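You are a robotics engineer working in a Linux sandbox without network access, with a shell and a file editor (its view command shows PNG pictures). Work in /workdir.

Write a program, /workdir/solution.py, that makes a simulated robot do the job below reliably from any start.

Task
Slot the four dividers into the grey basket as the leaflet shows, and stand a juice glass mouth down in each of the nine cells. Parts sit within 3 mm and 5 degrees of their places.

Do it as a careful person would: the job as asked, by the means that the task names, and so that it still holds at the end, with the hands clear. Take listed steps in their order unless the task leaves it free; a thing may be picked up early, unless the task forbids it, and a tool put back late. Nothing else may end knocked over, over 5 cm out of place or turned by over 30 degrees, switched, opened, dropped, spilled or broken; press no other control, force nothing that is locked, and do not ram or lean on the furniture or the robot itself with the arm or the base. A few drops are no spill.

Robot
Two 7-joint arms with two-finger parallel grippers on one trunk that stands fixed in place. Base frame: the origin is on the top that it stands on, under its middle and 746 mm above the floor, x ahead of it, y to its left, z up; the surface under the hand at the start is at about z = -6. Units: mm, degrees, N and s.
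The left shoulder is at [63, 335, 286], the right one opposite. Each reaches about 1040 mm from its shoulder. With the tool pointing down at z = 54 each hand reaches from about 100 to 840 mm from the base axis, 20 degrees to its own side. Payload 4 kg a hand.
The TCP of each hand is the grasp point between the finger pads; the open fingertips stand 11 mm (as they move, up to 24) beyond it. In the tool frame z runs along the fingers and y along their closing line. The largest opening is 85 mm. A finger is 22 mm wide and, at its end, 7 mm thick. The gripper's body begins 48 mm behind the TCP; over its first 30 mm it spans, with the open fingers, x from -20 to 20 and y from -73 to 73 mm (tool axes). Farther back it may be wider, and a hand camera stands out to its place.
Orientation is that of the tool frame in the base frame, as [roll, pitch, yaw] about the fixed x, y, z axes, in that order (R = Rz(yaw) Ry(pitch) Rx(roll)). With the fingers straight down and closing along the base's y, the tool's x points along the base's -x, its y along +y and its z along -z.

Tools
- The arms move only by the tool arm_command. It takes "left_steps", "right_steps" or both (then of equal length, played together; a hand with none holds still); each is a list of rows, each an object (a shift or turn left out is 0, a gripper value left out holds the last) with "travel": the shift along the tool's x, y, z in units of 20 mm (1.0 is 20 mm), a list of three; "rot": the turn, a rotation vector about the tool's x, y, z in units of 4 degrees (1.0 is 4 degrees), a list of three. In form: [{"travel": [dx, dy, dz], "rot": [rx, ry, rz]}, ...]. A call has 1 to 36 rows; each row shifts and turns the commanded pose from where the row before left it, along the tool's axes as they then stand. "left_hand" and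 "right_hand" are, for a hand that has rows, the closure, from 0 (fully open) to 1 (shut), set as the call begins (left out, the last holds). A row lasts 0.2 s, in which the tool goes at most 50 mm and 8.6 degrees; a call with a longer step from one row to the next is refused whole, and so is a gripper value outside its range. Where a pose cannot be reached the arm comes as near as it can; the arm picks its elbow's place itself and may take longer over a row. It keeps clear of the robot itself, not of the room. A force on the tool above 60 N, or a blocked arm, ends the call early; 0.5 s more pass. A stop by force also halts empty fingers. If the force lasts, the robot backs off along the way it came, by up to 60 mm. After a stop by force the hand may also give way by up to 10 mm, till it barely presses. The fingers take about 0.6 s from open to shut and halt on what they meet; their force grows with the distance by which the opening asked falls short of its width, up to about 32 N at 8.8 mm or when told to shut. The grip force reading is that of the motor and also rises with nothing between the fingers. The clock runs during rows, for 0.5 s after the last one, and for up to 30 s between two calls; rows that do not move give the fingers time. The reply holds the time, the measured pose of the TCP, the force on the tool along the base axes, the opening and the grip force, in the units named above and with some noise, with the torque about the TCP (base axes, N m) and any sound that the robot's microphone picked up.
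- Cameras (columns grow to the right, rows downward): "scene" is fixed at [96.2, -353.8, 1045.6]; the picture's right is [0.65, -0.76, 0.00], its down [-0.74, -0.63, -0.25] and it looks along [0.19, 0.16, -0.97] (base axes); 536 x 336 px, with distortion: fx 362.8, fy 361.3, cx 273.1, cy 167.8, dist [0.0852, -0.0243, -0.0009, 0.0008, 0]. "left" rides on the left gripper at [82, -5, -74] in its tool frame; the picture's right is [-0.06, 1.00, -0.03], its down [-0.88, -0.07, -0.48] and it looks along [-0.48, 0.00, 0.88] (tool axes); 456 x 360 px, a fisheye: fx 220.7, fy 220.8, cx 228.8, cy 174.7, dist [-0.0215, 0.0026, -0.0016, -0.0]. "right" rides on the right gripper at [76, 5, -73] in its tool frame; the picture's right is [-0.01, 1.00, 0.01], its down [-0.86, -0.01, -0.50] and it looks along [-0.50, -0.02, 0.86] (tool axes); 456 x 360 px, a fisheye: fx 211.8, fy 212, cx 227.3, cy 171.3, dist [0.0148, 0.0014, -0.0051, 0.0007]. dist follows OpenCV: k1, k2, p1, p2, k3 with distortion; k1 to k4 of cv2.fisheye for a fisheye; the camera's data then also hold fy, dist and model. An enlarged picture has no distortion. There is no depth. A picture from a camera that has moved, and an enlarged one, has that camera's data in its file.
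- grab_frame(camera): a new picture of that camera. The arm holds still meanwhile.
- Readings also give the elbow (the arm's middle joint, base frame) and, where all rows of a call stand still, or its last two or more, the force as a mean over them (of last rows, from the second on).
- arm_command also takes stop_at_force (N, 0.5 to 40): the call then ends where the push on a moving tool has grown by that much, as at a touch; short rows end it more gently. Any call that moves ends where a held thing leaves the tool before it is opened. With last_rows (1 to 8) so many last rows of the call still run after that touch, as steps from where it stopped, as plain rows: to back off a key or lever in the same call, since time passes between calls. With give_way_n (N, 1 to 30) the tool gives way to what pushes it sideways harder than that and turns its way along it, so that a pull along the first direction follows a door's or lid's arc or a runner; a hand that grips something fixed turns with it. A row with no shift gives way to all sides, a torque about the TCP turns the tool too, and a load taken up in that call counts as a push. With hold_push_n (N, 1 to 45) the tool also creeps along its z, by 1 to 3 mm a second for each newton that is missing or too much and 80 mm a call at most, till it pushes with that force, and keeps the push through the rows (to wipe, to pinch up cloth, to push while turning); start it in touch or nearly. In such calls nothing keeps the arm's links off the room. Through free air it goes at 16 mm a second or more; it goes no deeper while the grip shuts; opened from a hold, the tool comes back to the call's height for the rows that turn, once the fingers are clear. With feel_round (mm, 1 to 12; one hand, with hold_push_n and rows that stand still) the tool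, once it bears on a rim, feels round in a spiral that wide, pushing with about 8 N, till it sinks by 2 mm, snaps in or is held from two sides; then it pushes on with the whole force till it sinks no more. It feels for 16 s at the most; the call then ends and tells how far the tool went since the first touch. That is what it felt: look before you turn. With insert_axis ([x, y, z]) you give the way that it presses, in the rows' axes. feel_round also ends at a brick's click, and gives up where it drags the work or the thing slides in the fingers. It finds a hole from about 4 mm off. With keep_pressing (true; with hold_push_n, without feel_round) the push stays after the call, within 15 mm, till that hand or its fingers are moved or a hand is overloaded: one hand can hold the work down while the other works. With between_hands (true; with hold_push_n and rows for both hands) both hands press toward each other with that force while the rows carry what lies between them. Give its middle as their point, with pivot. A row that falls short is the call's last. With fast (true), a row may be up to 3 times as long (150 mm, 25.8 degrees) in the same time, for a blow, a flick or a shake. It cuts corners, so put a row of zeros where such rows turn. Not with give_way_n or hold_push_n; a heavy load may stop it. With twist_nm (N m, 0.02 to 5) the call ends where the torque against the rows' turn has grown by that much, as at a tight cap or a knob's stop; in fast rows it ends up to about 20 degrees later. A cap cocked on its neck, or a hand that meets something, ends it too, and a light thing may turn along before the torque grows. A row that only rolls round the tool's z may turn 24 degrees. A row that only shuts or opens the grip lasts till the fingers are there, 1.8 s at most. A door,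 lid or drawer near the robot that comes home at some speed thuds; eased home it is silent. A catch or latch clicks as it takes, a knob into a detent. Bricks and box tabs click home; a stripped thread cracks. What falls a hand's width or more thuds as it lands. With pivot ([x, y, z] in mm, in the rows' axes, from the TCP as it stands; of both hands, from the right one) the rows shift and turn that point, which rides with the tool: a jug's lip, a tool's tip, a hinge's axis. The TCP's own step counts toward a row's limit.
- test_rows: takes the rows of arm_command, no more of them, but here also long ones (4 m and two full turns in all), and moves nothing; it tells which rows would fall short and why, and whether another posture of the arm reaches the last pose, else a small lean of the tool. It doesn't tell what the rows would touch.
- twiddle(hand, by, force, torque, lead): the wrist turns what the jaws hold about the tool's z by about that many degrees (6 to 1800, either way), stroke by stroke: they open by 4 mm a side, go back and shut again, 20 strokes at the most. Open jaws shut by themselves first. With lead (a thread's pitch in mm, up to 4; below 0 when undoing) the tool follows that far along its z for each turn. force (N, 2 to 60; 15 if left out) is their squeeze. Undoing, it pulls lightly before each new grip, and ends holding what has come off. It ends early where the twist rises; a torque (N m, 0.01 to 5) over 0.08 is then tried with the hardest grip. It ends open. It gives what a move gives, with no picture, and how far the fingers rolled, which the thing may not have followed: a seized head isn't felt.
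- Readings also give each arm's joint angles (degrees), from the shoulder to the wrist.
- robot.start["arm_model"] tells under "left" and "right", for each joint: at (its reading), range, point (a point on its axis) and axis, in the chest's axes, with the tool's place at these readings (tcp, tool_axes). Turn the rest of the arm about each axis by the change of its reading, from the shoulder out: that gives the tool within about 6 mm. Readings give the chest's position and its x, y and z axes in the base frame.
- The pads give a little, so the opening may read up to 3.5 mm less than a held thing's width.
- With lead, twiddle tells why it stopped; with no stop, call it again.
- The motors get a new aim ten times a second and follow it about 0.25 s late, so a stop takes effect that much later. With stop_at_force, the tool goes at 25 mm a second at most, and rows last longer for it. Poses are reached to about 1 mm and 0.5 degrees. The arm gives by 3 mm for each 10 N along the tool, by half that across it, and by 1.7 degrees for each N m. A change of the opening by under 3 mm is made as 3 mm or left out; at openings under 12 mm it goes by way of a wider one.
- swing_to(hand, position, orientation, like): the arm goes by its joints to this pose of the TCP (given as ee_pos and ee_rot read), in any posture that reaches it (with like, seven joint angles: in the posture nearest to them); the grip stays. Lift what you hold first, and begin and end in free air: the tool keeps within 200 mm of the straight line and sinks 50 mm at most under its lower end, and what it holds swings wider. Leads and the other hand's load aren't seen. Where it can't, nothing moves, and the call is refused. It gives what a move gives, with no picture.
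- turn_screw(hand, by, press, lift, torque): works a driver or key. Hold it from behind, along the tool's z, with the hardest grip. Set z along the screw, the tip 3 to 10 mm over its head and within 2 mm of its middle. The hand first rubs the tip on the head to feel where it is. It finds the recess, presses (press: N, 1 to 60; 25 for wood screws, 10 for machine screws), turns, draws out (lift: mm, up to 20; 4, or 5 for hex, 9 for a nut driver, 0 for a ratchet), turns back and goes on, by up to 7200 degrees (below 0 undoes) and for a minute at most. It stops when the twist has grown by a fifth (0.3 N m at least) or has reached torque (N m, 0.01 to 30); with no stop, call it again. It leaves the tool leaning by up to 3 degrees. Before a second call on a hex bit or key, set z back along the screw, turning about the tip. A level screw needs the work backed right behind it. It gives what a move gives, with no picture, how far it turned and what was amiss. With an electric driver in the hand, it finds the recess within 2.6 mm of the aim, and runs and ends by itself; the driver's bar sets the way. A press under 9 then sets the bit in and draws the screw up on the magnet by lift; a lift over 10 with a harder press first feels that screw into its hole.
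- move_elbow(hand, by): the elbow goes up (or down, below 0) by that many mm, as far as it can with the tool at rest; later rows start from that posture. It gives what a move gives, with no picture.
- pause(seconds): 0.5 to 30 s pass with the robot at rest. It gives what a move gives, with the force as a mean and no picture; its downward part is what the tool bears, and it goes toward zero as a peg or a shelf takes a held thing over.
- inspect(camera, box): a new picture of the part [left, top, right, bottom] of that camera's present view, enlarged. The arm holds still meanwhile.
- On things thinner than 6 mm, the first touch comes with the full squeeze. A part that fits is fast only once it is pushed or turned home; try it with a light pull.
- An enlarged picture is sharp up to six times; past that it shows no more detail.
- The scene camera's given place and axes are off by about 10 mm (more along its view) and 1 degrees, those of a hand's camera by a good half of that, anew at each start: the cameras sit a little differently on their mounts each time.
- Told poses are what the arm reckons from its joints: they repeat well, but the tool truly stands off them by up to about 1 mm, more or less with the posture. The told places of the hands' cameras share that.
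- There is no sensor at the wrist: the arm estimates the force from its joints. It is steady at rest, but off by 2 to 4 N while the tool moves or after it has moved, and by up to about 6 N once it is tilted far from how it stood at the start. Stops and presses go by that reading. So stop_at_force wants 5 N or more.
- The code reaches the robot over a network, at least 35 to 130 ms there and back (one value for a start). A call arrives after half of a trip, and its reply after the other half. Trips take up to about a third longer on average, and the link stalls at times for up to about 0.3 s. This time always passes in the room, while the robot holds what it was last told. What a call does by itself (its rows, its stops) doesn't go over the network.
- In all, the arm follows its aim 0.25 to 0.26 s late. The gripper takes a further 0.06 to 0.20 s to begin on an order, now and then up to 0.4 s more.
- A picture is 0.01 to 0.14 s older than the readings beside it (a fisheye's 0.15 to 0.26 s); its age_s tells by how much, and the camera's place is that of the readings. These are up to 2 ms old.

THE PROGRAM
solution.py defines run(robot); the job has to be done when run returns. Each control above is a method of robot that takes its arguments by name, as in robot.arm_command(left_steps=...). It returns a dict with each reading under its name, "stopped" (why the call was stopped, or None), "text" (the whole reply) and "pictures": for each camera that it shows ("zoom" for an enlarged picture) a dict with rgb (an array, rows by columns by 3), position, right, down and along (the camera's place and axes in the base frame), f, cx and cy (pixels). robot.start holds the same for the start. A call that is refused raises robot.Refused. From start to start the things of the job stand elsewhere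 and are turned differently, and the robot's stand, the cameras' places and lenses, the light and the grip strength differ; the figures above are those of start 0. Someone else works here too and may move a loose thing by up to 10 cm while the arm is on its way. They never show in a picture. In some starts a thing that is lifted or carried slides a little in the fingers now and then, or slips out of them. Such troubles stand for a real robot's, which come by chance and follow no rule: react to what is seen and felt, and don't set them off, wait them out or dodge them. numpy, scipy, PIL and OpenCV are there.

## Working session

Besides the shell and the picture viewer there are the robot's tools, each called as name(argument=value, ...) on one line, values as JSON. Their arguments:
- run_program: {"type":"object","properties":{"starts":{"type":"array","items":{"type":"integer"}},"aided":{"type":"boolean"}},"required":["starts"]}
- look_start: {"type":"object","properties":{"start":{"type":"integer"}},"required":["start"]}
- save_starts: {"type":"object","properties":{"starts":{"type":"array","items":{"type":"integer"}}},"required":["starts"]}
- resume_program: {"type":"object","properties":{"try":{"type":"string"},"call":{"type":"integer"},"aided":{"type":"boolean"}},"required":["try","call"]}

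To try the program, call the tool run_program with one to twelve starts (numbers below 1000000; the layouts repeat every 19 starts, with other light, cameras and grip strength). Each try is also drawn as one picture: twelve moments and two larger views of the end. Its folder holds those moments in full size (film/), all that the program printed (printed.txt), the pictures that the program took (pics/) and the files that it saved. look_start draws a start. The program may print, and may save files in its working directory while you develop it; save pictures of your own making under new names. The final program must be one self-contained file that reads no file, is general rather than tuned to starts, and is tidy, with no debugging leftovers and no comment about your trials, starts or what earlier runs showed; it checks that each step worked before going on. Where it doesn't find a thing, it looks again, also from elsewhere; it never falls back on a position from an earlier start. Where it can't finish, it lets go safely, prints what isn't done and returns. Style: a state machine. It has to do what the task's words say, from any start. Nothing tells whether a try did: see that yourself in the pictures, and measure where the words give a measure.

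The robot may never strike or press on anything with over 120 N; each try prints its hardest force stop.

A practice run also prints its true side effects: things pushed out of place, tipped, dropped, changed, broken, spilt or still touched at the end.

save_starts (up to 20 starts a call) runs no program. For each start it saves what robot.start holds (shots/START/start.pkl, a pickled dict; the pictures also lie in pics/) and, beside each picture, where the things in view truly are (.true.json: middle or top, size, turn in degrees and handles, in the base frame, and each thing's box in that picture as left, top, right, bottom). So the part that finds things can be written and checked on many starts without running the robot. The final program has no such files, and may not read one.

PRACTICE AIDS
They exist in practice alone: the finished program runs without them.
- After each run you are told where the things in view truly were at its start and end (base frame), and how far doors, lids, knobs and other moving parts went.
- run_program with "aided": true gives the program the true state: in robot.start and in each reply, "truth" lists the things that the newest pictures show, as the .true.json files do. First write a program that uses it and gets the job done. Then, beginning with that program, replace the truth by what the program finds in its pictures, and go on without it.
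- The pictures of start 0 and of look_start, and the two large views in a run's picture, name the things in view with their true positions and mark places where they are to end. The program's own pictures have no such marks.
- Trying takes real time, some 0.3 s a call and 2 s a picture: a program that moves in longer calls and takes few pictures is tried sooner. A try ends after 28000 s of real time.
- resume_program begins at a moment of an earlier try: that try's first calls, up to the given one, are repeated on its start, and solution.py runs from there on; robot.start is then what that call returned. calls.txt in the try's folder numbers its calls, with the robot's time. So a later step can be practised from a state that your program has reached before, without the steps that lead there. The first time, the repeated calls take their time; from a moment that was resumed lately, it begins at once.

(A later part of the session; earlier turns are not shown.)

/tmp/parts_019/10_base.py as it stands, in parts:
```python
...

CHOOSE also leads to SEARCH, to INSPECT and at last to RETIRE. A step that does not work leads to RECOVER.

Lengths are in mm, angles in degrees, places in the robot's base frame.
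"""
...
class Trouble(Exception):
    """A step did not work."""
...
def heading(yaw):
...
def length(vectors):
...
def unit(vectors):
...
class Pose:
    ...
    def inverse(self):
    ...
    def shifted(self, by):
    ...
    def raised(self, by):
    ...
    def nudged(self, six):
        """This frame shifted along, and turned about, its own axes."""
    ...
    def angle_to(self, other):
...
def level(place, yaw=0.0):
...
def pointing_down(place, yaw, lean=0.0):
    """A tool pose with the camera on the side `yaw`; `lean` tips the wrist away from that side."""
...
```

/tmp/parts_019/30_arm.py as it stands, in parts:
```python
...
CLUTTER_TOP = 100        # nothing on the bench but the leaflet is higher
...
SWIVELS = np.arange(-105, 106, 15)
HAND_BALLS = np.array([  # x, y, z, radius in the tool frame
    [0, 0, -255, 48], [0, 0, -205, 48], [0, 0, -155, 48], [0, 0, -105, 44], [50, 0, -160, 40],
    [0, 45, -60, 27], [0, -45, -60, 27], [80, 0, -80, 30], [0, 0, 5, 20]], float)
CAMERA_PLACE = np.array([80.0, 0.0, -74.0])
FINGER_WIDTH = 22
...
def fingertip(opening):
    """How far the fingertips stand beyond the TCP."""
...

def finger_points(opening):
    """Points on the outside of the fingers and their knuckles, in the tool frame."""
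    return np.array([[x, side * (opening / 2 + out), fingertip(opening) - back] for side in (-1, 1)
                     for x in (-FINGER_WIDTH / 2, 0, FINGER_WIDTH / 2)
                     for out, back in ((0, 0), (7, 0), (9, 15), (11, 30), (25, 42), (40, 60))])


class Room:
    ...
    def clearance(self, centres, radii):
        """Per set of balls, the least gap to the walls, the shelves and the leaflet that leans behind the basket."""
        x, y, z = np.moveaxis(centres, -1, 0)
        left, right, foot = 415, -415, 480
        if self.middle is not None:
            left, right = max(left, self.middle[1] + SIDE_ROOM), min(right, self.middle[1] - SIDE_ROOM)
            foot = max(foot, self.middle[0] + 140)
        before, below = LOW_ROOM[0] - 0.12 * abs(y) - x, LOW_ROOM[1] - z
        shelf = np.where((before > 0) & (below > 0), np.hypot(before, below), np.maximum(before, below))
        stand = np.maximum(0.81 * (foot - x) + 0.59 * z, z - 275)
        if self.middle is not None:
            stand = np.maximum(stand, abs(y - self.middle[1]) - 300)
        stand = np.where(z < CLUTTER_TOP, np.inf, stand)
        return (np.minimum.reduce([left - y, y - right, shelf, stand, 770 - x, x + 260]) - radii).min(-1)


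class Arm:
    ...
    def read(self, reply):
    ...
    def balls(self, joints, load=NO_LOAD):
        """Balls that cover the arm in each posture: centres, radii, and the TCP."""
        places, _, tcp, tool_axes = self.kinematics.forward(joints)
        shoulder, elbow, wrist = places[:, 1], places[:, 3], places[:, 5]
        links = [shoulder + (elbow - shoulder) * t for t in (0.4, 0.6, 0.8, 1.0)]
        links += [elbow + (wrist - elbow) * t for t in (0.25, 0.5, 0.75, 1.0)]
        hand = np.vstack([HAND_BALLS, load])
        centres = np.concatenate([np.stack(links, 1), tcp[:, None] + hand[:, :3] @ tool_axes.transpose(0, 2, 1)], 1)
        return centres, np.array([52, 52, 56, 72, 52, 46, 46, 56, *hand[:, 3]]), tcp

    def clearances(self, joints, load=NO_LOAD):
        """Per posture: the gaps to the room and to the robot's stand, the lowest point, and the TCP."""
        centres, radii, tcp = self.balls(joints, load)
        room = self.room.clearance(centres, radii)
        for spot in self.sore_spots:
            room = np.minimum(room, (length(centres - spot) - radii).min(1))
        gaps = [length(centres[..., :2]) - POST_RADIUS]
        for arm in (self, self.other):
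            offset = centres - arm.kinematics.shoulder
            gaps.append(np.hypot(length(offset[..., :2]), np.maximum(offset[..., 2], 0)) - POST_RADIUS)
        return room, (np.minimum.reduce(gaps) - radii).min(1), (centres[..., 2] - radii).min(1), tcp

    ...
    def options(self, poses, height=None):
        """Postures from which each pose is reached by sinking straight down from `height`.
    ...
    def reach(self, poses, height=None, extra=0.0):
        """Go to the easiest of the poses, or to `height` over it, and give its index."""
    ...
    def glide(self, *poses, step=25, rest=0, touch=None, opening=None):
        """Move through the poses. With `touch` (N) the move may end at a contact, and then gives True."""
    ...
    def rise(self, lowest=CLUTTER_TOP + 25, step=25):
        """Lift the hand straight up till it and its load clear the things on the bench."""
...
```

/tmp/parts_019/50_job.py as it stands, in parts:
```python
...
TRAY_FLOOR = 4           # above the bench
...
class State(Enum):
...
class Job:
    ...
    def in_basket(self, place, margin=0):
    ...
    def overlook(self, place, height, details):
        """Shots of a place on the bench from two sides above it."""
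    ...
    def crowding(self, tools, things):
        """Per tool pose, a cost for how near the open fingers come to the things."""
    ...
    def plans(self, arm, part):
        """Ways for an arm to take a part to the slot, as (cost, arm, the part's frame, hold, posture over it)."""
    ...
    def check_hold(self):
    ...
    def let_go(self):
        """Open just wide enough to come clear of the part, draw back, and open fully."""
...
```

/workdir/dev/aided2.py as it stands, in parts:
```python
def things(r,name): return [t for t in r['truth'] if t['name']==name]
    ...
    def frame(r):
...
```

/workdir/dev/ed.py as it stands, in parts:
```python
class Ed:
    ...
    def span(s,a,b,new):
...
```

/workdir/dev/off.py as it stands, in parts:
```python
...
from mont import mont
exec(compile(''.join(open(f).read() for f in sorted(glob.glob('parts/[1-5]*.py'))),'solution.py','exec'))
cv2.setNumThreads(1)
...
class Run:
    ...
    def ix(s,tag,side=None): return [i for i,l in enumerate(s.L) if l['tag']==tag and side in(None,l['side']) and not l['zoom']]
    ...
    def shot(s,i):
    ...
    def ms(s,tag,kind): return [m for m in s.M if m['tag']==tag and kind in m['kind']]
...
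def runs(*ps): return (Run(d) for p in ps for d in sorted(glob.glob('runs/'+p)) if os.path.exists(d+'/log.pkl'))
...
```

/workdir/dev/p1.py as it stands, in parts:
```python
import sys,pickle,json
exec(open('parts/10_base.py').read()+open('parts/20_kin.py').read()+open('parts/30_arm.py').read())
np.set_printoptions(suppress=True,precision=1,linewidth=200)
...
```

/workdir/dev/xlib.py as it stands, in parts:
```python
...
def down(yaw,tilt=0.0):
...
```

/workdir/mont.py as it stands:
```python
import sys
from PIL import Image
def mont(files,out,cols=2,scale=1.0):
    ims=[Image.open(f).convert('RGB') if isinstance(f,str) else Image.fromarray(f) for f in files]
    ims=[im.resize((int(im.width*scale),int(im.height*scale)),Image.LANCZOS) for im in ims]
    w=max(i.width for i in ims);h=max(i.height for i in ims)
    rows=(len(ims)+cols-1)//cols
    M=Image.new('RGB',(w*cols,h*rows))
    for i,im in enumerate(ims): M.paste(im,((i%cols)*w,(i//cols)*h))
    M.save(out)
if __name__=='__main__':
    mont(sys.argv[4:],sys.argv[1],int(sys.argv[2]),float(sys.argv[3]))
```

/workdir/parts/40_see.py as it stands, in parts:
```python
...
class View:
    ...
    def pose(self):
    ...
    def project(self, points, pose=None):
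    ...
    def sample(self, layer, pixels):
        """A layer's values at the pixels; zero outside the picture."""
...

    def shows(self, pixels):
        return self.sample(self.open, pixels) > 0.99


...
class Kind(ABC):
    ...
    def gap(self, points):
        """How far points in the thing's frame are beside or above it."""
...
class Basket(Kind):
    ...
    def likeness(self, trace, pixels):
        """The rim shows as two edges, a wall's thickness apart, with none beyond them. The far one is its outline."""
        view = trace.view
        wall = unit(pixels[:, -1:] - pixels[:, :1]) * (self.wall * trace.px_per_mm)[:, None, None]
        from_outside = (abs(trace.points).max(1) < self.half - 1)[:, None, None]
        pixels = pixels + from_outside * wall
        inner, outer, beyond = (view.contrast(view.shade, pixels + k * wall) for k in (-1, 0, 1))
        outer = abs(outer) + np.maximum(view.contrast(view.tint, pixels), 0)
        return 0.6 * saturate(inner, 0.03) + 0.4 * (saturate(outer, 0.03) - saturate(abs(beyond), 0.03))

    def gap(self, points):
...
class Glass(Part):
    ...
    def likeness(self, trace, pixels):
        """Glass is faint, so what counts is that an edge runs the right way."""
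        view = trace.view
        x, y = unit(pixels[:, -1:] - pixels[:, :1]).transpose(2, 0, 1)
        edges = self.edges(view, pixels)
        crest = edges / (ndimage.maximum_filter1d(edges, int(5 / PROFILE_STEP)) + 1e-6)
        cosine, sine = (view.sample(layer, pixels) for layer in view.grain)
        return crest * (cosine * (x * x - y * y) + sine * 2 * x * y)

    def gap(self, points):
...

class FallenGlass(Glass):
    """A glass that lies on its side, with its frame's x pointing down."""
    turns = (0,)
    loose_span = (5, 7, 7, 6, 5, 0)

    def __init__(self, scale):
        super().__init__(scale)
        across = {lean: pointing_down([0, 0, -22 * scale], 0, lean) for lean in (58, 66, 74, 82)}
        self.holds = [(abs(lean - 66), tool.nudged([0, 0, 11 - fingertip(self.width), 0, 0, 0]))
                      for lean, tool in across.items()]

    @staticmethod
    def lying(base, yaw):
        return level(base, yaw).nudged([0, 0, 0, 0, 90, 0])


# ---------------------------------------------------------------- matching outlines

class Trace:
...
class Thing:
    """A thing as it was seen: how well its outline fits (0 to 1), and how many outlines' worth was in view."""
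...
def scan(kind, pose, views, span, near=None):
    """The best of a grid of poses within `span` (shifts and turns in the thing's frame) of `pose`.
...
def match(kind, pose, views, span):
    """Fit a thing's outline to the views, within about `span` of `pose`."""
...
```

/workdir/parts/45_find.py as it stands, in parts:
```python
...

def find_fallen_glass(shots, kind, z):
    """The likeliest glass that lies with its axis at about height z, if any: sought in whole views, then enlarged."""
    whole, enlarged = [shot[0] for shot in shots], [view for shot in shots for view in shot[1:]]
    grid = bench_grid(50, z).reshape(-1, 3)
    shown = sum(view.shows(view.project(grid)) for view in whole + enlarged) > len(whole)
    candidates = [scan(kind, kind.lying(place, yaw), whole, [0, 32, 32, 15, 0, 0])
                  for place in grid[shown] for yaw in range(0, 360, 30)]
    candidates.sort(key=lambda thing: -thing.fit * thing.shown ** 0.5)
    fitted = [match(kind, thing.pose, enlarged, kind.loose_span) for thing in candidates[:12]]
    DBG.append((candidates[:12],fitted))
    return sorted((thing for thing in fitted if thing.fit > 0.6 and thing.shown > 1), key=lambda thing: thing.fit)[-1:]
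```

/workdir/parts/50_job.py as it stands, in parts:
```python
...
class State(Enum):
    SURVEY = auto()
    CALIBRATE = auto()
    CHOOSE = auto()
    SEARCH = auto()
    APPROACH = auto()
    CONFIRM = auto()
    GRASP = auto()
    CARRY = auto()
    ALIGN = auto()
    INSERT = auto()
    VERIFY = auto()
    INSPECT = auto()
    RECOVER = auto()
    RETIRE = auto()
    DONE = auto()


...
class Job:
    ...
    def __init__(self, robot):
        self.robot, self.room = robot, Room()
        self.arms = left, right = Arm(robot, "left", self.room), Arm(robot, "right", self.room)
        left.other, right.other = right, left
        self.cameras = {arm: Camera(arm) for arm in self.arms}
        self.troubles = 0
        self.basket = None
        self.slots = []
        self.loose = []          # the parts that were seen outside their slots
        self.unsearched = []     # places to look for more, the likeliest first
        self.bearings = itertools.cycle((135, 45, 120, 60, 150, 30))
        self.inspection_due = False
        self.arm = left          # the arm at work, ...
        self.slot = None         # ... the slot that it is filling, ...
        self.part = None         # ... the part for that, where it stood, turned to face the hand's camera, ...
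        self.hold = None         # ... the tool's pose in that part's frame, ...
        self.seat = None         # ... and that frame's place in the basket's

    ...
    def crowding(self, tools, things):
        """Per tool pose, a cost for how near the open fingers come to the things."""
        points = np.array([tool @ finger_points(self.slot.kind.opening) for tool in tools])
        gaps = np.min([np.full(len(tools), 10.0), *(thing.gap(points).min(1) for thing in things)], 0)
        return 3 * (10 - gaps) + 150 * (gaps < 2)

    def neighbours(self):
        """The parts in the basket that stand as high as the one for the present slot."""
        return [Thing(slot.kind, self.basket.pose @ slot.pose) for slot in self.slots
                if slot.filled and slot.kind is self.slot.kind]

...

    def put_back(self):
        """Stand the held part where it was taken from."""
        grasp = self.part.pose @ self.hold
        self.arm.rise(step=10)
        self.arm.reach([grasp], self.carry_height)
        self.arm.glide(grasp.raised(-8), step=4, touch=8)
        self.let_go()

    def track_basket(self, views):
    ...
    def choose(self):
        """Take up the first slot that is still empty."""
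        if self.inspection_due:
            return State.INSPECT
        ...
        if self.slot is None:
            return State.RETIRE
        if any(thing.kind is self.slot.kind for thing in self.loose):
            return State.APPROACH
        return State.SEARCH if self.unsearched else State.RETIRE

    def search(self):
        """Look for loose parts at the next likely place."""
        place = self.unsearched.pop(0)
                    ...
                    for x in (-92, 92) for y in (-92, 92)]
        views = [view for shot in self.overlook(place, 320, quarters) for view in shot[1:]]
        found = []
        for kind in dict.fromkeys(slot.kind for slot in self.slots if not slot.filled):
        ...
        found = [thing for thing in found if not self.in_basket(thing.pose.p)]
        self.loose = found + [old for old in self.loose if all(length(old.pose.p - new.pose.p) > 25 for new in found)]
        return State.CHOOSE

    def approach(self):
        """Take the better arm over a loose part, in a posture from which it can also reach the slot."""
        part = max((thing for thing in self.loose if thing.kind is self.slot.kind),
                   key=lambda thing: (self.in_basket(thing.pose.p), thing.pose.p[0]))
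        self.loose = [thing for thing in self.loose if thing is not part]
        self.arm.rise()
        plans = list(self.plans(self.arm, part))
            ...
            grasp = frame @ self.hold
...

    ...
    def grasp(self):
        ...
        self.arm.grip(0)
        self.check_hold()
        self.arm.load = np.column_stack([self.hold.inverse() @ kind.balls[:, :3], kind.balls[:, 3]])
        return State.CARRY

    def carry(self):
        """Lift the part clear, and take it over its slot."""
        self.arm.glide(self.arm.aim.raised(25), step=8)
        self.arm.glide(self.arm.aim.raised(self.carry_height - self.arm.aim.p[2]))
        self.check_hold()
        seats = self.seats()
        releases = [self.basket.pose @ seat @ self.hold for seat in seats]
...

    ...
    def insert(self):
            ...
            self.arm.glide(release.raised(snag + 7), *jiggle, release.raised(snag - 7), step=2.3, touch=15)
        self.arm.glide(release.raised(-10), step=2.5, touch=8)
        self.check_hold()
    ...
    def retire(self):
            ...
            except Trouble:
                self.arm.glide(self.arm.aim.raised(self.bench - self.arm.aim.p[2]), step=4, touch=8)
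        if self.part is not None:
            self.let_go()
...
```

```bash
cd /workdir && python3 - <<'E'
import sys;sys.path.append('dev')
from ed import Ed
with Ed('parts/40_see.py') as e:
    e.r('''    def shows(self, pixels):''','''    def crossing(self, pixels, ways):
        """From 1 where an edge runs across the given ways at the pixels, to -1 where one runs along them."""
        x, y = np.moveaxis(unit(ways), -1, 0)
        cosine, sine = (self.sample(layer, pixels) for layer in self.grain)
        return cosine * (x * x - y * y) + sine * 2 * x * y

    def shows(self, pixels):''')
    e.r('''        view = trace.view
        x, y = unit(pixels[:, -1:] - pixels[:, :1]).transpose(2, 0, 1)
        edges = self.edges(view, pixels)
''','''        edges = self.edges(trace.view, pixels)
''')
    e.r('''        cosine, sine = (view.sample(layer, pixels) for layer in view.grain)
        return crest * (cosine * (x * x - y * y) + sine * 2 * x * y)
''','''        return crest * trace.view.crossing(pixels, pixels[:, -1:] - pixels[:, :1])
''')
with Ed('parts/45_find.py') as e:
    e.span('def find_fallen_glass',None,'''def flanks(view, grid, along, radius):
    """How well edges run along both sides of a rod through each place of the grid."""
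    aside = radius * unit(np.cross(along, grid - view.pose.p))
    pixels, ahead = (view.project(np.array([grid + aside, grid - aside]) + k * along) for k in (0, 1))
    return -(view.crossing(pixels, ahead - pixels) * view.shows(pixels)).mean(0)


def find_fallen_glass(shots, kind, middle):
    """Glasses that lie with their axes at about the height of `middle` show two short flanks in every shot."""
    whole, enlarged = [shot[0] for shot in shots], [view for shot in shots for view in shot[1:]]
    patch, yaws = np.moveaxis(np.mgrid[-240:240:5, -200:200:1.5, :1], 0, -1)[:, :, 0], range(0, 180, 3)
    scores = np.array([sum(flanks(view, level(middle, yaw) @ patch, heading(yaw), (kind.top + kind.half) / 2)
                           for view in whole) for yaw in yaws])
    scores = ndimage.uniform_filter1d(scores, 15, axis=1) - LONG * ndimage.uniform_filter1d(scores, 29, axis=1)
    peaks = np.argwhere(scores == ndimage.maximum_filter(scores, (5, 11, 21)))
    found = []
    for k, i, j in peaks[np.argsort(-scores[tuple(peaks.T)])][:60]:
        found += [scan(kind, kind.lying(level(middle, yaws[k]) @ patch[i, j], yaws[k] + flip), whole,
                       [0, 7, 16, 7, 0, 0]) for flip in (0, 180)]
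    first=found
    found = sorted(found, key=lambda thing: -thing.fit * thing.shown ** 0.5)[:12]
    fitted = [match(kind, thing.pose, enlarged, kind.loose_span) for thing in found]
    DBG.append((found,fitted,first))
''')
with Ed('parts/40_see.py') as e:
    e.r('''    @staticmethod
    def lying(base, yaw):
        return level(base, yaw).nudged([0, 0, 0, 0, 90, 0])''','''    def lying(self, middle, yaw):
        return level(middle, yaw).nudged([self.height / 2, 0, 0, 0, 90, 0])''')
E
cat > dev/fg2.py <<'E'
from off import *
import off;off.DBG=DBG=[]
for r in runs(*sys.argv[2:]):
    I=r.ix('search');k=FallenGlass(r.scale);bench=r.M[-1]['basket'].p[2]-54*r.scale;B=Thing(r.K['basket'],r.M[-1]['basket'])
    T=[t for l in r.L for t in l['truth'] or [] if t['name']=='juice glass' and 60<t['tilt']<120][-1]
    for a,b in list(zip(I[::2],I[1::2]))[2:2+int(sys.argv[1])]:
      S=[r.shot(a),r.shot(b)];mid=(S[0][0].pose.p+S[1][0].pose.p)/2;mid[2]=bench+5+24*r.scale
      vis=[int(v[0].shows(v[0].project(np.array([T['centre']])))[0]) for v in S]
      for off.LONG in (0,.5,1) if all(vis) and length(mid-T['centre'])<220 else (.5,):
        t=time.time();find_fallen_glass(S,k,mid);C,F,A=DBG[-1]
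        d=lambda th:length(th.pose@[0,0,-k.height/2]-T['centre'])
        P=[(i,c,f) for i,(c,f) in enumerate(zip(C,F)) if d(f)<5];N=[(i,c,f) for i,(c,f) in enumerate(zip(C,F)) if d(f)>=5]
        fmt=lambda x:'#%d c%.2f/%.1f f%.2f/%.1f s%.2f d%.0f%s'%(x[0],x[1].fit,x[1].shown,x[2].fit,x[2].shown,scan(k,x[2].pose,S[0][1:]+S[1][1:],[.3,.3,.3,0,0,0]).fit,d(x[2]),'B'*int(B.gap(x[2].pose.p*[1,1,0])<10))
        print(r.name,a,off.LONG,vis,int(length(mid-T['centre'])),'%.0fs'%(time.time()-t),[i//2 for i,x in enumerate(A) if d(x)<8][:1],'POS',*[fmt(x) for x in sorted(P,key=lambda x:-x[2].fit)[:1]],'NEG',*[fmt(x) for x in sorted(N,key=lambda x:-x[2].fit*(x[2].shown>1))[:2]],flush=True)
E
python3 dev/fg2.py 20 019_start47 019_start48
```

```text
019_47 136 0 [1, 1] 117 16s [0] POS #1 c0.47/2.0 f0.73/2.2 s0.62 d1 NEG #7 c0.47/1.1 f0.53/1.2 s0.47 d151 #8 c0.47/1.0 f0.52/1.0 s0.55 d145
019_47 136 0.5 [1, 1] 117 16s [0] POS #1 c0.48/2.0 f0.73/2.2 s0.63 d1 NEG #7 c0.47/1.1 f0.53/1.2 s0.47 d151 #8 c0.47/1.0 f0.52/1.0 s0.55 d145
019_47 136 1 [1, 1] 117 16s [0] POS #1 c0.48/2.0 f0.73/2.2 s0.63 d1 NEG #4 c0.46/1.1 f0.52/1.2 s0.45 d147 #2 c0.46/2.0 f0.51/2.2 s0.42 d8
019_47 186 0 [1, 1] 110 19s [4] POS #0 c0.61/2.0 f0.81/3.0 s0.73 d1 NEG #10 c0.29/1.9 f0.49/2.1 s0.34 d230B #3 c0.49/2.0 f0.48/3.0 s0.43 d8
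019_47 186 0.5 [1, 1] 110 16s [2] POS #0 c0.61/2.0 f0.81/3.0 s0.73 d1 NEG #7 c0.38/1.5 f0.61/1.7 s0.40 d123B #6 c0.34/2.0 f0.49/1.2 s0.53 d140
019_47 186 1 [1, 1] 110 20s [2] POS #0 c0.61/2.0 f0.81/3.0 s0.73 d1 NEG #6 c0.32/2.0 f0.59/1.6 s0.36 d210B #11 c0.29/2.0 f0.49/1.7 s0.31 d197B
019_47 196 0.5 [0, 0] 529 19s [] POS NEG #5 c0.44/1.4 f0.51/2.6 s0.40 d351B #1 c0.44/1.5 f0.49/2.7 s0.41 d352B
019_47 206 0.5 [0, 1] 535 20s [] POS NEG #1 c0.35/2.0 f0.51/2.3 s0.35 d387 #9 c0.31/2.0 f0.48/2.2 s0.35 d379
019_47 216 0.5 [0, 0] 562 20s [] POS NEG #6 c0.31/1.9 f0.46/1.6 s0.42 d346B #5 c0.32/1.7 f0.39/2.4 s0.41 d428
019_47 226 0 [1, 1] 72 24s [0] POS #0 c0.63/1.9 f0.69/4.7 s0.69 d1 NEG #8 c0.39/1.3 f0.62/1.8 s0.43 d136B #7 c0.40/1.3 f0.61/1.8 s0.42 d137B
019_47 226 0.5 [1, 1] 72 24s [0] POS #0 c0.63/1.9 f0.69/4.7 s0.69 d1 NEG #5 c0.37/2.0 f0.59/2.6 s0.48 d167 #4 c0.40/2.0 f0.57/2.6 s0.47 d167
019_47 226 1 [1, 1] 72 22s [0] POS #0 c0.63/1.9 f0.69/4.7 s0.69 d1 NEG #11 c0.36/1.3 f0.62/1.8 s0.45 d137B #4 c0.40/2.0 f0.57/2.6 s0.47 d167
019_47 236 0 [1, 1] 190 24s [3] POS #2 c0.49/2.0 f0.81/3.1 s0.72 d1 NEG #7 c0.41/1.4 f0.57/1.5 s0.41 d127B #8 c0.41/1.4 f0.55/1.5 s0.42 d127B
019_47 236 0.5 [1, 1] 190 24s [1] POS #2 c0.49/2.0 f0.81/3.1 s0.72 d1 NEG #3 c0.44/2.0 f0.48/3.0 s0.39 d5 #4 c0.44/2.0 f0.44/3.0 s0.39 d5
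019_47 236 1 [1, 1] 190 22s [0] POS #5 c0.40/2.0 f0.81/3.1 s0.72 d2 NEG #4 c0.44/2.0 f0.44/3.0 s0.39 d5 #8 c0.37/1.6 f0.39/2.9 s0.38 d67
019_47 246 0.5 [0, 1] 385 21s [] POS NEG #10 c0.34/2.0 f0.56/2.2 s0.33 d315B #0 c0.44/2.0 f0.51/3.2 s0.40 d377
019_47 256 0.5 [1, 0] 422 22s [] POS NEG #2 c0.38/2.0 f0.50/4.0 s0.42 d341B #10 c0.33/1.8 f0.49/4.0 s0.36 d337B
019_47 266 0 [1, 1] 79 34s [0] POS #0 c0.61/2.0 f0.77/4.5 s0.77 d2 NEG #2 c0.53/2.0 f0.62/4.1 s0.49 d165 #3 c0.53/2.0 f0.58/4.1 s0.53 d164
019_47 266 0.5 [1, 1] 79 30s [0] POS #0 c0.61/2.0 f0.77/4.5 s0.77 d2 NEG #9 c0.41/1.8 f0.62/4.3 s0.53 d160B #2 c0.53/2.0 f0.61/4.1 s0.49 d165
019_47 266 1 [1, 1] 79 28s [0] POS #0 c0.61/2.0 f0.77/4.5 s0.75 d2 NEG #11 c0.42/1.9 f0.63/3.9 s0.40 d185 #2 c0.53/2.0 f0.61/4.1 s0.49 d165
019_47 276 0 [1, 1] 189 20s [2] POS #2 c0.48/2.0 f0.76/2.4 s0.67 d2 NEG #4 c0.38/1.6 f0.58/2.6 s0.42 d286B #9 c0.31/2.0 f0.50/3.6 s0.41 d238B
019_47 276 0.5 [1, 1] 189 20s [0] POS #0 c0.58/2.0 f0.78/2.4 s0.67 d2 NEG #4 c0.38/1.6 f0.58/2.6 s0.42 d286B #1 c0.50/2.0 f0.50/2.5 s0.43 d7
019_47 276 1 [1, 1] 189 19s [1] POS #2 c0.42/2.0 f0.76/2.4 s0.67 d2 NEG #1 c0.49/2.0 f0.50/2.5 s0.43 d7 #7 c0.38/1.6 f0.46/2.5 s0.32 d285B
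019_47 286 0.5 [0, 0] 655 20s [] POS NEG #5 c0.25/2.0 f0.54/1.1 s0.48 d423 #2 c0.27/2.0 f0.46/1.2 s0.45 d426
019_47 296 0.5 [0, 0] 677 19s [] POS NEG #9 c0.31/1.3 f0.42/1.4 s0.38 d593 #5 c0.28/1.8 f0.41/3.5 s0.35 d716
019_47 306 0 [1, 1] 190 18s [0] POS #0 c0.69/1.8 f0.82/2.7 s0.78 d2 NEG #7 c0.30/2.0 f0.36/3.3 s0.35 d228 #8 c0.32/1.7 f0.35/2.3 s0.37 d243
Still running in the background as job /tmp/bash_jobs.1000/e0be33d16b6c (pid 8066).
```

```bash
tail -n +28 /tmp/bash_jobs.1000/e0be33d16b6c/stdout | grep " 0.5 " | cut -c1-125
```

```text
019_47 316 0.5 [1, 0] 259 18s [10] POS #4 c0.52/0.8 f0.79/0.5 s0.78 d3 NEG #0 c0.34/2.0 f0.50/4.7 s0.42 d253 #2 c0.33/2.0 f0.
019_48 114 0.5 [1, 1] 127 19s [3] POS #0 c0.60/1.8 f0.75/3.6 s0.74 d2 NEG #3 c0.46/1.8 f0.55/2.0 s0.42 d151 #2 c0.47/1.8 f0.5
019_48 178 0.5 [1, 0] 147 21s [] POS NEG #2 c0.39/2.0 f0.58/2.5 s0.46 d343 #6 c0.34/1.9 f0.48/2.6 s0.39 d161B
019_48 188 0.5 [0, 0] 460 22s [] POS NEG #2 c0.38/1.5 f0.44/1.2 s0.32 d379 #1 c0.35/1.9 f0.36/3.3 s0.33 d558
019_48 198 0.5 [0, 0] 425 23s [] POS NEG #9 c0.35/1.3 f0.62/2.4 s0.50 d359 #0 c0.42/1.6 f0.50/2.1 s0.40 d349
019_48 208 0.5 [0, 0] 462 22s [] POS NEG #6 c0.32/2.0 f0.35/3.4 s0.37 d535 #11 c0.30/2.0 f0.35/3.3 s0.36 d535
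019_48 218 0.5 [1, 0] 168 15s [14] POS #0 c0.70/1.3 f0.86/2.7 s0.80 d3 NEG #2 c0.44/1.6 f0.57/1.5 s0.43 d150 #10 c0.35/1.6 f0
019_48 228 0.5 [1, 1] 247 16s [14] POS NEG #11 c0.38/1.0 f0.68/1.1 s0.59 d7 #4 c0.42/1.0 f0.51/1.1 s0.53 d5
019_48 238 0.5 [0, 1] 280 19s [] POS NEG #1 c0.39/2.0 f0.44/2.9 s0.38 d347 #11 c0.31/2.0 f0.42/2.8 s0.37 d351
019_48 248 0.5 [0, 0] 328 16s [] POS NEG #6 c0.42/1.6 f0.51/2.4 s0.43 d235B #2 c0.40/2.0 f0.51/2.7 s0.38 d309B
019_48 258 0.5 [1, 1] 19 30s [13] POS #0 c0.60/2.0 f0.70/5.2 s0.70 d3 NEG #3 c0.45/2.0 f0.62/3.3 s0.46 d150 #9 c0.33/2.0 f0.5
019_48 268 0.5 [1, 1] 183 24s [10] POS #0 c0.45/2.0 f0.65/3.4 s0.63 d3 NEG #2 c0.39/2.0 f0.54/3.3 s0.47 d165B #9 c0.33/2.0 f0
019_48 278 0.5 [0, 0] 546 28s [] POS NEG #9 c0.40/1.3 f0.51/1.3 s0.44 d396 #7 c0.47/1.0 f0.50/1.1 s0.50 d357
019_48 288 0.5 [0, 0] 575 22s [] POS NEG #4 c0.33/2.0 f0.37/2.7 s0.35 d610 #0 c0.42/1.8 f0.36/2.4 s0.39 d582
019_48 298 0.5 [0, 0] 283 21s [] POS NEG #6 c0.32/2.0 f0.40/1.6 s0.37 d315 #2 c0.38/1.7 f0.39/2.9 s0.44 d194
019_48 308 0.5 [0, 0] 335 24s [] POS NEG #2 c0.36/2.0 f0.48/2.6 s0.36 d358 #11 c0.29/2.0 f0.47/2.5 s0.36 d386
```

```bash
cd /workdir && python3 - <<'E'
import sys;sys.path.append('dev')
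from ed import Ed
with Ed('parts/45_find.py') as e:
    e.span('def find_fallen_glass',None,'''def find_fallen_glasses(shots, kind, middle):
    """Glasses that lie round `middle`, with their axes at its height, show two short flanks in every whole view."""
    whole, enlarged = [shot[0] for shot in shots], [view for shot in shots for view in shot[1:]]
    patch, yaws = np.moveaxis(np.mgrid[-240:240:5, -200:200:1.5, :1], 0, -1)[:, :, 0], range(0, 180, 3)
    scores = np.array([sum(flanks(view, level(middle, yaw) @ patch, heading(yaw), (kind.top + kind.half) / 2)
                           for view in whole) for yaw in yaws])
    scores = ndimage.uniform_filter1d(scores, 15, axis=1) - ndimage.uniform_filter1d(scores, 29, axis=1) / 2
    peaks = np.argwhere(scores == ndimage.maximum_filter(scores, (5, 11, 21)))
    poses = [kind.lying(level(middle, yaws[k]) @ patch[i, j], yaws[k] + flip)
             for k, i, j in peaks[np.argsort(-scores[tuple(peaks.T)])][:60] for flip in (0, 180)]
    candidates = [scan(kind, pose, whole, [0, 7, 16, 7, 0, 0]) for pose in poses]
    found = []
    for thing in sorted(candidates, key=lambda thing: -thing.fit * thing.shown ** 0.5)[:12]:
        fitted = match(kind, thing.pose, enlarged, kind.loose_span)
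        found.append(replace(fitted, fit=fitted.fit * scan(kind, fitted.pose, enlarged, [0.3, 0.3, 0.3, 0, 0, 0]).fit))
    return sorted((thing for thing in found if thing.fit > 0.36 and thing.shown > 1.3), key=lambda thing: -thing.fit)
''')
with Ed('parts/40_see.py') as e:
    e.span('class FallenGlass','# ---------------------------------------------------------------- matching','''class FallenGlass(Glass):
    """A glass that lies on its side, with its frame's x pointing down. It is held aslant, to be stood up."""
    turns = (0,)
    loose_span = (5, 7, 7, 6, 5, 0)

    def __init__(self, scale):
        super().__init__(scale)
        aslant = [(awkwardness, pointing_down([0, 0, -24 * scale], yaw, lean))
                  for awkwardness, yaw, lean in ((0, 0, 66), (8, 0, 58), (8, 180, -50), (16, 180, -40))]
        self.holds = [(awkwardness, tool.shifted((9 - fingertip(self.width)) * tool.R[:, 2]))
                      for awkwardness, tool in aslant]

    def lying(self, middle, yaw):
        """Its frame when its base points toward `yaw`."""
        return level(middle, yaw).nudged([self.height / 2, 0, 0, 0, 90, 0])


''')
with Ed('parts/30_arm.py') as e:
    e.r('''HAND_BALLS = np.array([  # x, y, z, radius in the tool frame
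    [0, 0, -255, 48], [0, 0, -205, 48], [0, 0, -155, 48], [0, 0, -105, 44], [50, 0, -160, 40],
    [0, 45, -60, 27], [0, -45, -60, 27], [80, 0, -80, 30], [0, 0, 5, 20]], float)
''','''BODY_BALLS = np.array([  # that cover the hand and its camera: x, y, z, radius in the tool frame
    [0, 0, -255, 48], [0, 0, -205, 48], [0, 0, -155, 48], [0, 0, -105, 44], [50, 0, -160, 40], [80, 0, -80, 30]])
FINGER_BALLS = np.array([[0, 45, -60, 27], [0, -45, -60, 27], [0, 0, 5, 20]])
''')
    e.r('np.vstack([HAND_BALLS, load])','np.vstack([BODY_BALLS, FINGER_BALLS, load])')
    e.r('''def finger_points(opening):
    """Points on the outside of the fingers and their knuckles, in the tool frame."""
    return np.array([[x, side * (opening / 2 + out), fingertip(opening) - back] for side in (-1, 1)
                     for x in (-FINGER_WIDTH / 2, 0, FINGER_WIDTH / 2)
                     for out, back in ((0, 0), (7, 0), (9, 15), (11, 30), (25, 42), (40, 60))])
''','''def hand_shape(opening):
    """The body's balls, and points on the outside of the fingers and their knuckles as balls of no size."""
    fingers = [[x, side * (opening / 2 + out), fingertip(opening) - back, 0] for side in (-1, 1)
               for x in (-FINGER_WIDTH / 2, 0, FINGER_WIDTH / 2)
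               for out, back in ((0, 0), (7, 0), (9, 15), (11, 30), (25, 42), (40, 60))]
    return np.vstack([BODY_BALLS, fingers])
''')
    e.r('np.where(z < CLUTTER_TOP, np.inf, stand)','np.where((z < CLUTTER_TOP) & (radii < 30), np.inf, stand)   # the fingers go wherever parts stand')
    e.r('''        room = self.room.clearance(centres, radii)
''','''        undersides = centres[..., 2] - radii
        room = np.minimum(self.room.clearance(centres, radii), undersides[:, :len(LINK_RADII)].min(1) - CLUTTER_TOP)
''')
    e.r('(centres[..., 2] - radii).min(1), tcp','undersides.min(1), tcp')
    e.r('np.array([52, 52, 56, 72, 52, 46, 46, 56, *hand[:, 3]])','np.array([*LINK_RADII, *hand[:, 3]])')
    e.r('''BODY_BALLS = np''','''LINK_RADII = (52, 52, 56, 72, 52, 46, 46, 56)   # of balls along the upper arm and the forearm
BODY_BALLS = np''')
with Ed('parts/10_base.py') as e:
    e.r('''CHOOSE also leads to SEARCH, to INSPECT and at last to RETIRE. A step that does not work leads to RECOVER.
''','''CHOOSE also leads to SEARCH, to INSPECT and at last to RETIRE. A step that does not work leads to RECOVER.
A glass that has fallen over goes from CARRY to STAND, and is then taken afresh.
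''')
with Ed('parts/50_job.py') as e:
    e.r('''    ALIGN = auto()
''','''    STAND = auto()
    ALIGN = auto()
''')
    e.r('''        self.bearings =''','''        self.glass_spots = []    # places where glasses were seen standing
        self.bearings =''')
    e.r('''how near the open fingers come to the things."""
        points = np.array([tool @ finger_points(self.slot.kind.opening) for tool in tools])
        gaps = np.min([np.full(len(tools), 10.0), *(thing.gap(points).min(1) for thing in things)], 0)
''','''how near the open hand comes to the things."""
        shape = hand_shape(self.slot.kind.opening)
        centres = np.array([tool @ shape[:, :3] for tool in tools])
        gaps = np.min([np.full(len(tools), 10.0), *((thing.gap(centres) - shape[:, 3]).min(1) for thing in things)], 0)
''')
    e.r('''    def neighbours(self):''','''    def supply(self):
        """The loose parts that suit the present slot."""
        return [thing for thing in self.loose if thing.kind.name == self.slot.kind.name]

    def neighbours(self):''')
    e.r('''        if any(thing.kind is self.slot.kind for thing in self.loose):
''','''        if self.supply():
''')
    e.r('''        views = [view for shot in self.overlook(place, 320, quarters) for view in shot[1:]]
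''','''        shots = self.overlook(place, 320, quarters)
        views = [view for shot in shots for view in shot[1:]]
''')
    e.r('''> 25 for new in found)]
''','''> 25 for new in found)]
        self.glass_spots += [thing.pose.p for thing in found if isinstance(thing.kind, Glass)]
        if isinstance(self.slot.kind, Glass) and self.glass_spots and not self.supply():
            kind = FallenGlass(self.basket.kind.scale)
            fallen = find_fallen_glasses(shots, kind, [*place[:2], self.bench + TRAY_FLOOR + kind.half])
            self.loose += [thing for thing in fallen if not self.in_basket(thing.pose.p)][:1]
''')
    e.r('''"""Look for loose parts at the next likely place."""''','''"""Look for loose parts at the next likely place; for a fallen glass only when none is left standing."""''')
    e.r('''        part = max((thing for thing in self.loose if thing.kind is self.slot.kind),
                   key=lambda thing: (self.in_basket(thing.pose.p), thing.pose.p[0]))
        self.loose = [thing for thing in self.loose if thing is not part]
''','''        part = max(self.supply(), key=lambda thing: (self.in_basket(thing.pose.p), thing.pose.p[0]))
        self.loose = [thing for thing in self.loose if thing is not part]
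        if isinstance(part.kind, FallenGlass):
            self.slot = replace(self.slot, pose=self.basket.pose.inverse() @ level(np.mean(self.glass_spots, 0)))
''')
    e.r('''        """Lift the part clear, and take it over its slot."""
        self.arm.glide(self.arm.aim.raised(25), step=8)
        self.arm.glide(self.arm.aim.raised(self.carry_height - self.arm.aim.p[2]))
        self.check_hold()
''','''        """Lift the part clear, and take it over its slot. A glass that slides down lets the fingers close further."""
        grasp, gripped = self.arm.aim, self.arm.width
        for height, step in ((25, 8), (self.carry_height - grasp.p[2], 25)):
            self.arm.glide(grasp.raised(height), step=step)
            self.check_hold()
            if self.arm.width < gripped - 1.5:
                raise Trouble(f"the {self.slot.kind.name} slides in the fingers")
''')
    e.r('''        self.check_hold()
        return State.ALIGN
''','''        self.check_hold()
        return State.STAND if isinstance(self.part.kind, FallenGlass) else State.ALIGN

    def stand(self):
        """Set a glass that had fallen over down on its mouth."""
        spot = self.basket.pose @ self.seat
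        self.set_down(spot @ self.hold)
        self.loose.append(Thing(self.slot.kind, spot))
        return State.CHOOSE
''')
    e.r('''    def put_back(self):
        """Stand the held part where it was taken from."""
        grasp = self.part.pose @ self.hold
        self.arm.rise(step=10)
        self.arm.reach([grasp], self.carry_height)
        self.arm.glide(grasp.raised(-8), step=4, touch=8)
        self.let_go()
''','''    def set_down(self, release):
        """Sink toward a pose till the held part bears, and let go."""
        self.arm.glide(release.raised(-12), step=4, touch=8)
        self.let_go()

    def put_back(self):
        """Set the held part down where it was taken from."""
        grasp = self.part.pose @ self.hold
        if length((self.arm.aim.p - grasp.p)[:2]) > 5 or self.arm.aim.angle_to(grasp) > 3:
            self.arm.rise(step=10)
            self.arm.reach([grasp], self.carry_height)
        self.set_down(grasp)
''')
    e.r('release.raised(-10), step=2.5','release.raised(-22), step=2.5')
    e.r('''                self.arm.glide(self.arm.aim.raised(self.bench - self.arm.aim.p[2]), step=4, touch=8)
''','''                self.set_down(self.arm.aim.raised(self.bench - self.arm.aim.p[2]))
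''')
E
cat > dev/fg5.py <<'E'
# reachability of fallen glasses
from off import *
rng=np.random.default_rng(0)
for r in runs(*sys.argv[1:]):
    J=r.J;J.basket=Thing(r.K['basket'],r.M[-1]['basket']);J.room.middle=J.basket.pose.p;J.slots=r.slots
    for s in J.slots[:-1]: s.filled=True
    TT=[t for l in r.L for t in l['truth'] or []];tr=[t for t in TT if t['name']=='draining tray'][0]
    G=[m['got'].p for m in r.ms('confirm','juice')];k=FallenGlass(r.scale)
    J.slot=replace(J.slots[-1],pose=J.basket.pose.inverse()@level(np.mean(G,0)));J.arm=J.arms[0 if tr['centre'][1]>0 else 1];out=[]
    while len(out)<8:
        p=level([*tr['centre'][:2],J.bench+29],tr['yaw'])@[*(rng.uniform(-1,1,2)*(np.array(tr['size'][:2])/2-15)),0];th=Thing(k,k.lying(p,rng.uniform(0,360)))
        if J.in_basket(p,35) or J.in_basket(th.pose.p,5) or length(p[:2]-J.arm.kinematics.shoulder[:2])<100: continue
        P=list(J.plans(J.arm,th))
        if all(x[0]>45 for x in P): P+=J.plans(J.arm.other,th)
        b=min(P,key=lambda x:x[0],default=None)
        out.append('%.0f/h%d%s'%(b[0],[h is b[3] for _,h in k.holds].index(True),'' if b[1] is J.arm else 'o') if b and b[0]<150 else 'NO(%s %s %d)'%(b and int(b[0]),p[:2].astype(int),np.degrees(np.arctan2(*th.pose.R[1::-1,2]))))
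    print(r.name,J.basket.pose.p[:2].astype(int),np.mean(G,0)[:2].astype(int),*out,flush=True)
E
time (python3 dev/fg5.py '018*' > /tmp/a.txt & python3 dev/fg5.py '019*' > /tmp/b.txt; wait); cat /tmp/a.txt /tmp/b.txt
```

```text
018_37 [346 -62] [ 347 -347] 47/h1 NO(None [ 421 -212] -31) NO(None [ 416 -361] -164) 69/h0 NO(None [ 232 -447] -97) 50/h1o 52/h1 NO(None [ 385 -244] -127)
018_38 [ 271 -264] [389  76] 48/h2 38/h2 53/h1 50/h1o NO(None [484  72] -23) 53/h1o 50/h1o 36/h1
018_39 [374  24] [ 402 -260] 73/h0 NO(None [ 501 -201] 21) 105/h1o 45/h0 39/h1 NO(None [ 345 -272] -118) 47/h2 73/h2
018_40 [ 282 -260] [381  79] 121/h0o 58/h2o 40/h2 40/h1 35/h1 64/h2 53/h1 47/h1
018_41 [355 -44] [ 388 -362] NO(None [ 506 -262] -39) 38/h2 63/h2 64/h0 61/h0 NO(None [ 437 -240] 5) 66/h0 NO(None [ 470 -246] 24)
018_42 [315 -11] [ 402 -301] 82/h0 43/h1 42/h2 49/h1o 42/h2 66/h0 NO(None [ 372 -412] -161) NO(None [ 497 -305] 52)
018_43 [263 -63] [ 290 -317] NO(None [ 399 -324] 15) 73/h0 NO(262 [ 269 -210] 28) NO(None [ 219 -349] -107) 68/h0 NO(320 [ 271 -221] 154) NO(None [ 414 -346] -80) 68/h0
018_44 [341 -64] [ 362 -357] 53/h1o 35/h2 NO(None [ 466 -443] -119) NO(None [ 498 -458] -90) 37/h2 53/h2 55/h0 NO(None [ 294 -388] -170)
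019_45 [311 -29] [ 335 -323] 41/h1 NO(None [ 406 -204] -31) NO(None [ 397 -338] -164) 58/h0 NO(None [ 218 -413] -97) 45/h1o 48/h0 NO(None [ 370 -232] -127)
019_46 [328 -62] [ 295 -342] 51/h1 NO(None [ 347 -450] -125) 43/h2 110/h1o NO(None [ 400 -335] -23) 114/h2o NO(None [ 252 -363] 140) NO(None [ 224 -431] -135)
019_47 [323 -47] [ 286 -319] 78/h0 91/h2 NO(None [ 197 -281] 162) 45/h2 46/h2 NO(None [ 238 -343] -118) 78/h2o 58/h0
019_48 [248 -22] [ 312 -280] 41/h1o 56/h0 NO(None [ 312 -380] -87) 95/h0 89/h0 NO(None [ 217 -393] -97) NO(None [ 451 -351] 5) 96/h0
019_49 [362  -4] [ 326 -337] NO(None [ 462 -253] -39) 41/h2 31/h2 61/h1 72/h0o 66/h2 67/h0 96/h2
019_50 [352 -18] [ 419 -297] NO(None [ 389 -270] -12) 36/h2 35/h2 52/h1o 32/h2 61/h1 NO(None [ 386 -411] -161) NO(None [ 498 -317] 52)
019_51 [357 -49] [373 297] 81/h0 46/h2 NO(None [336 406] 28) 44/h1 48/h2o NO(None [341 393] 154) 78/h2 43/h1
019_52 [340   4] [412 298] NO(None [383 213] 123) 69/h0 NO(267 [459 185] -119) 80/h2 79/h0 NO(None [452 242] 60) 46/h0 114/h0o
019_53 [337  40] [ 354 -278] 44/h0 NO(None [ 205 -266] -81) 114/h0o 44/h2 61/h0 49/h0 46/h2o 121/h0o
019_54 [346 -43] [340 223] 47/h2 122/h0 77/h2o 116/h0 40/h2 42/h1 68/h1 57/h1
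019_55 [332 -70] [331 207] 56/h2 50/h1o NO(None [429 159] 23) 113/h0o NO(255 [392  76] 174) NO(None [423 217] 31) 44/h2 82/h0
019_56 [348 -62] [ 342 -344] 144/h0o 60/h1 73/h2 NO(None [ 444 -382] -6) 56/h1 NO(None [ 365 -460] -88) NO(None [ 356 -446] -49) 105/h0
real	0m36.529s
user	0m52.457s
sys	0m3.540s
```

```bash
cd /workdir && cat > dev/fg6.py <<'E'
from off import *
import off
rng=np.random.default_rng(0)
src=''.join(open(f).read() for f in sorted(glob.glob('parts/[1-5]*.py'))).replace('.min(1) - CLUTTER_TOP)','.min(1) - 20)');exec(src,off.__dict__)
from off import *
for r in runs(*sys.argv[1:]):
    J=r.J;J.basket=Thing(r.K['basket'],r.M[-1]['basket']);J.room.middle=J.basket.pose.p;J.slots=r.slots
    for s in J.slots[:-1]: s.filled=True
    TT=[t for l in r.L for t in l['truth'] or []];tr=[t for t in TT if t['name']=='draining tray'][0]
    G=[m['got'].p for m in r.ms('confirm','juice')];k=FallenGlass(r.scale);J.slot=J.slots[-1]
    H={L:pointing_down([0,0,-24],y,L).nudged([0,0,-12,0,0,0]) for y,L in ((180,-50),(0,58),(0,66),(0,74),(0,80),(0,86))}
    def cost(P):
        o=[]
        for a in J.arms:
            c=a.options(P,J.carry_height)[0].min(1)+J.crowding(P,[J.basket,*J.neighbours()])
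            w=np.array([p@[0,0,-a.kinematics.hand] for p in P]);c+=1e3*((J.basket.gap(w-[0,0,35]))<60)
            o.append(c.min())
        return min(min(o),999)
    e1=[cost([level(np.mean(G,0),y)@h for y in range(0,360,15)]) for h in H.values()]
    e2=[cost([level(g,y)@h for g in G for y in range(0,360,15)]) for h in H.values()]
    C=[]
    while len(C)<30:
        p=level([*tr['centre'][:2],J.bench+29],tr['yaw'])@[*(rng.uniform(-1,1,2)*(np.array(tr['size'][:2])/2-15)),0];th=Thing(k,k.lying(p,rng.uniform(0,360)))
        if J.in_basket(p,35) or J.in_basket(th.pose.p,5) or length(abs(p[:2])-[63,335])<100: continue
        C.append([cost([th.pose@h])<140 for h in H.values()])
    print(r.name,int(J.arm.kinematics.hand),'stand mid',np.int32(e1),'any',np.int32(e2),'pick cum',np.logical_or.accumulate(C,1).mean(0).round(2)*100,flush=True)
E
time (python3 dev/fg6.py '018*' > /tmp/a.txt & python3 dev/fg6.py '019*' > /tmp/b.txt; wait); cat /tmp/a.txt /tmp/b.txt
```

```text
018_37 309 stand mid [ 0  0  0  1  1 32] any [ 0  0  0  0  1 32] pick cum [40. 43. 53. 67. 80. 83.]
018_38 309 stand mid [  0   0   1  10  25 999] any [  0   0   0   0  10 999] pick cum [73. 80. 87. 90. 90. 90.]
018_39 309 stand mid [ 0  0  0  0  4 40] any [ 0  0  0  0  3 37] pick cum [57. 73. 80. 87. 87. 87.]
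018_40 309 stand mid [  0   0   2   6  31 999] any [  0   0   0   0  13 999] pick cum [67. 90. 97. 97. 97. 97.]
018_41 309 stand mid [  0   0   0   0  13 999] any [  0   0   0   0  12 999] pick cum [47. 53. 63. 77. 80. 83.]
018_42 309 stand mid [  0   0   0   0   8 999] any [ 0  0  0  0  5 38] pick cum [43. 53. 70. 80. 83. 87.]
018_43 309 stand mid [ 0  0  1  2  1 36] any [ 0  0  0  0  0 33] pick cum [40. 47. 60. 77. 77. 87.]
018_44 309 stand mid [  0   0   0   1  17 999] any [  0   0   0   0  13 999] pick cum [50. 60. 73. 73. 73. 83.]
019_45 309 stand mid [  0   0   0   1   8 999] any [ 0  0  0  0  7 41] pick cum [47. 47. 60. 73. 80. 80.]
019_46 309 stand mid [ 0  0  0  1  3 38] any [ 0  0  0  0  2 35] pick cum [43. 53. 60. 80. 87. 93.]
019_47 309 stand mid [ 0  0  1  5  6 42] any [ 0  0  0  0  2 36] pick cum [53. 53. 60. 70. 80. 83.]
019_48 309 stand mid [ 0  0  1  5 19 60] any [ 0  0  0  0  7 39] pick cum [37. 37. 53. 60. 73. 77.]
019_49 309 stand mid [ 0  0  0  1  6 40] any [ 0  0  0  0  5 39] pick cum [43. 57. 70. 77. 80. 80.]
019_50 309 stand mid [  0   0   0   1  13 999] any [  0   0   0   0  11 999] pick cum [47. 60. 70. 80. 87. 97.]
019_51 309 stand mid [ 0  0  0  1  3 36] any [ 0  0  0  0  2 35] pick cum [60. 67. 70. 87. 93. 93.]
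019_52 309 stand mid [ 0  0  0  0  1 34] any [ 0  0  0  0  1 31] pick cum [33. 50. 63. 70. 83. 87.]
019_53 309 stand mid [ 0  0  0  1  1 32] any [ 0  0  0  0  0 31] pick cum [43. 50. 63. 73. 80. 87.]
019_54 309 stand mid [  0   0   1   1  17 999] any [  0   0   0   0  10 999] pick cum [50. 60. 73. 80. 87. 93.]
019_55 309 stand mid [ 0  0  3 11 20 44] any [ 0  0  0  0  3 36] pick cum [63. 73. 83. 93. 97. 97.]
019_56 309 stand mid [ 0  0  0  1  1 31] any [ 0  0  0  0  1 31] pick cum [47. 57. 67. 77. 80. 80.]
real	1m33.157s
user	2m28.937s
sys	0m3.144s
```

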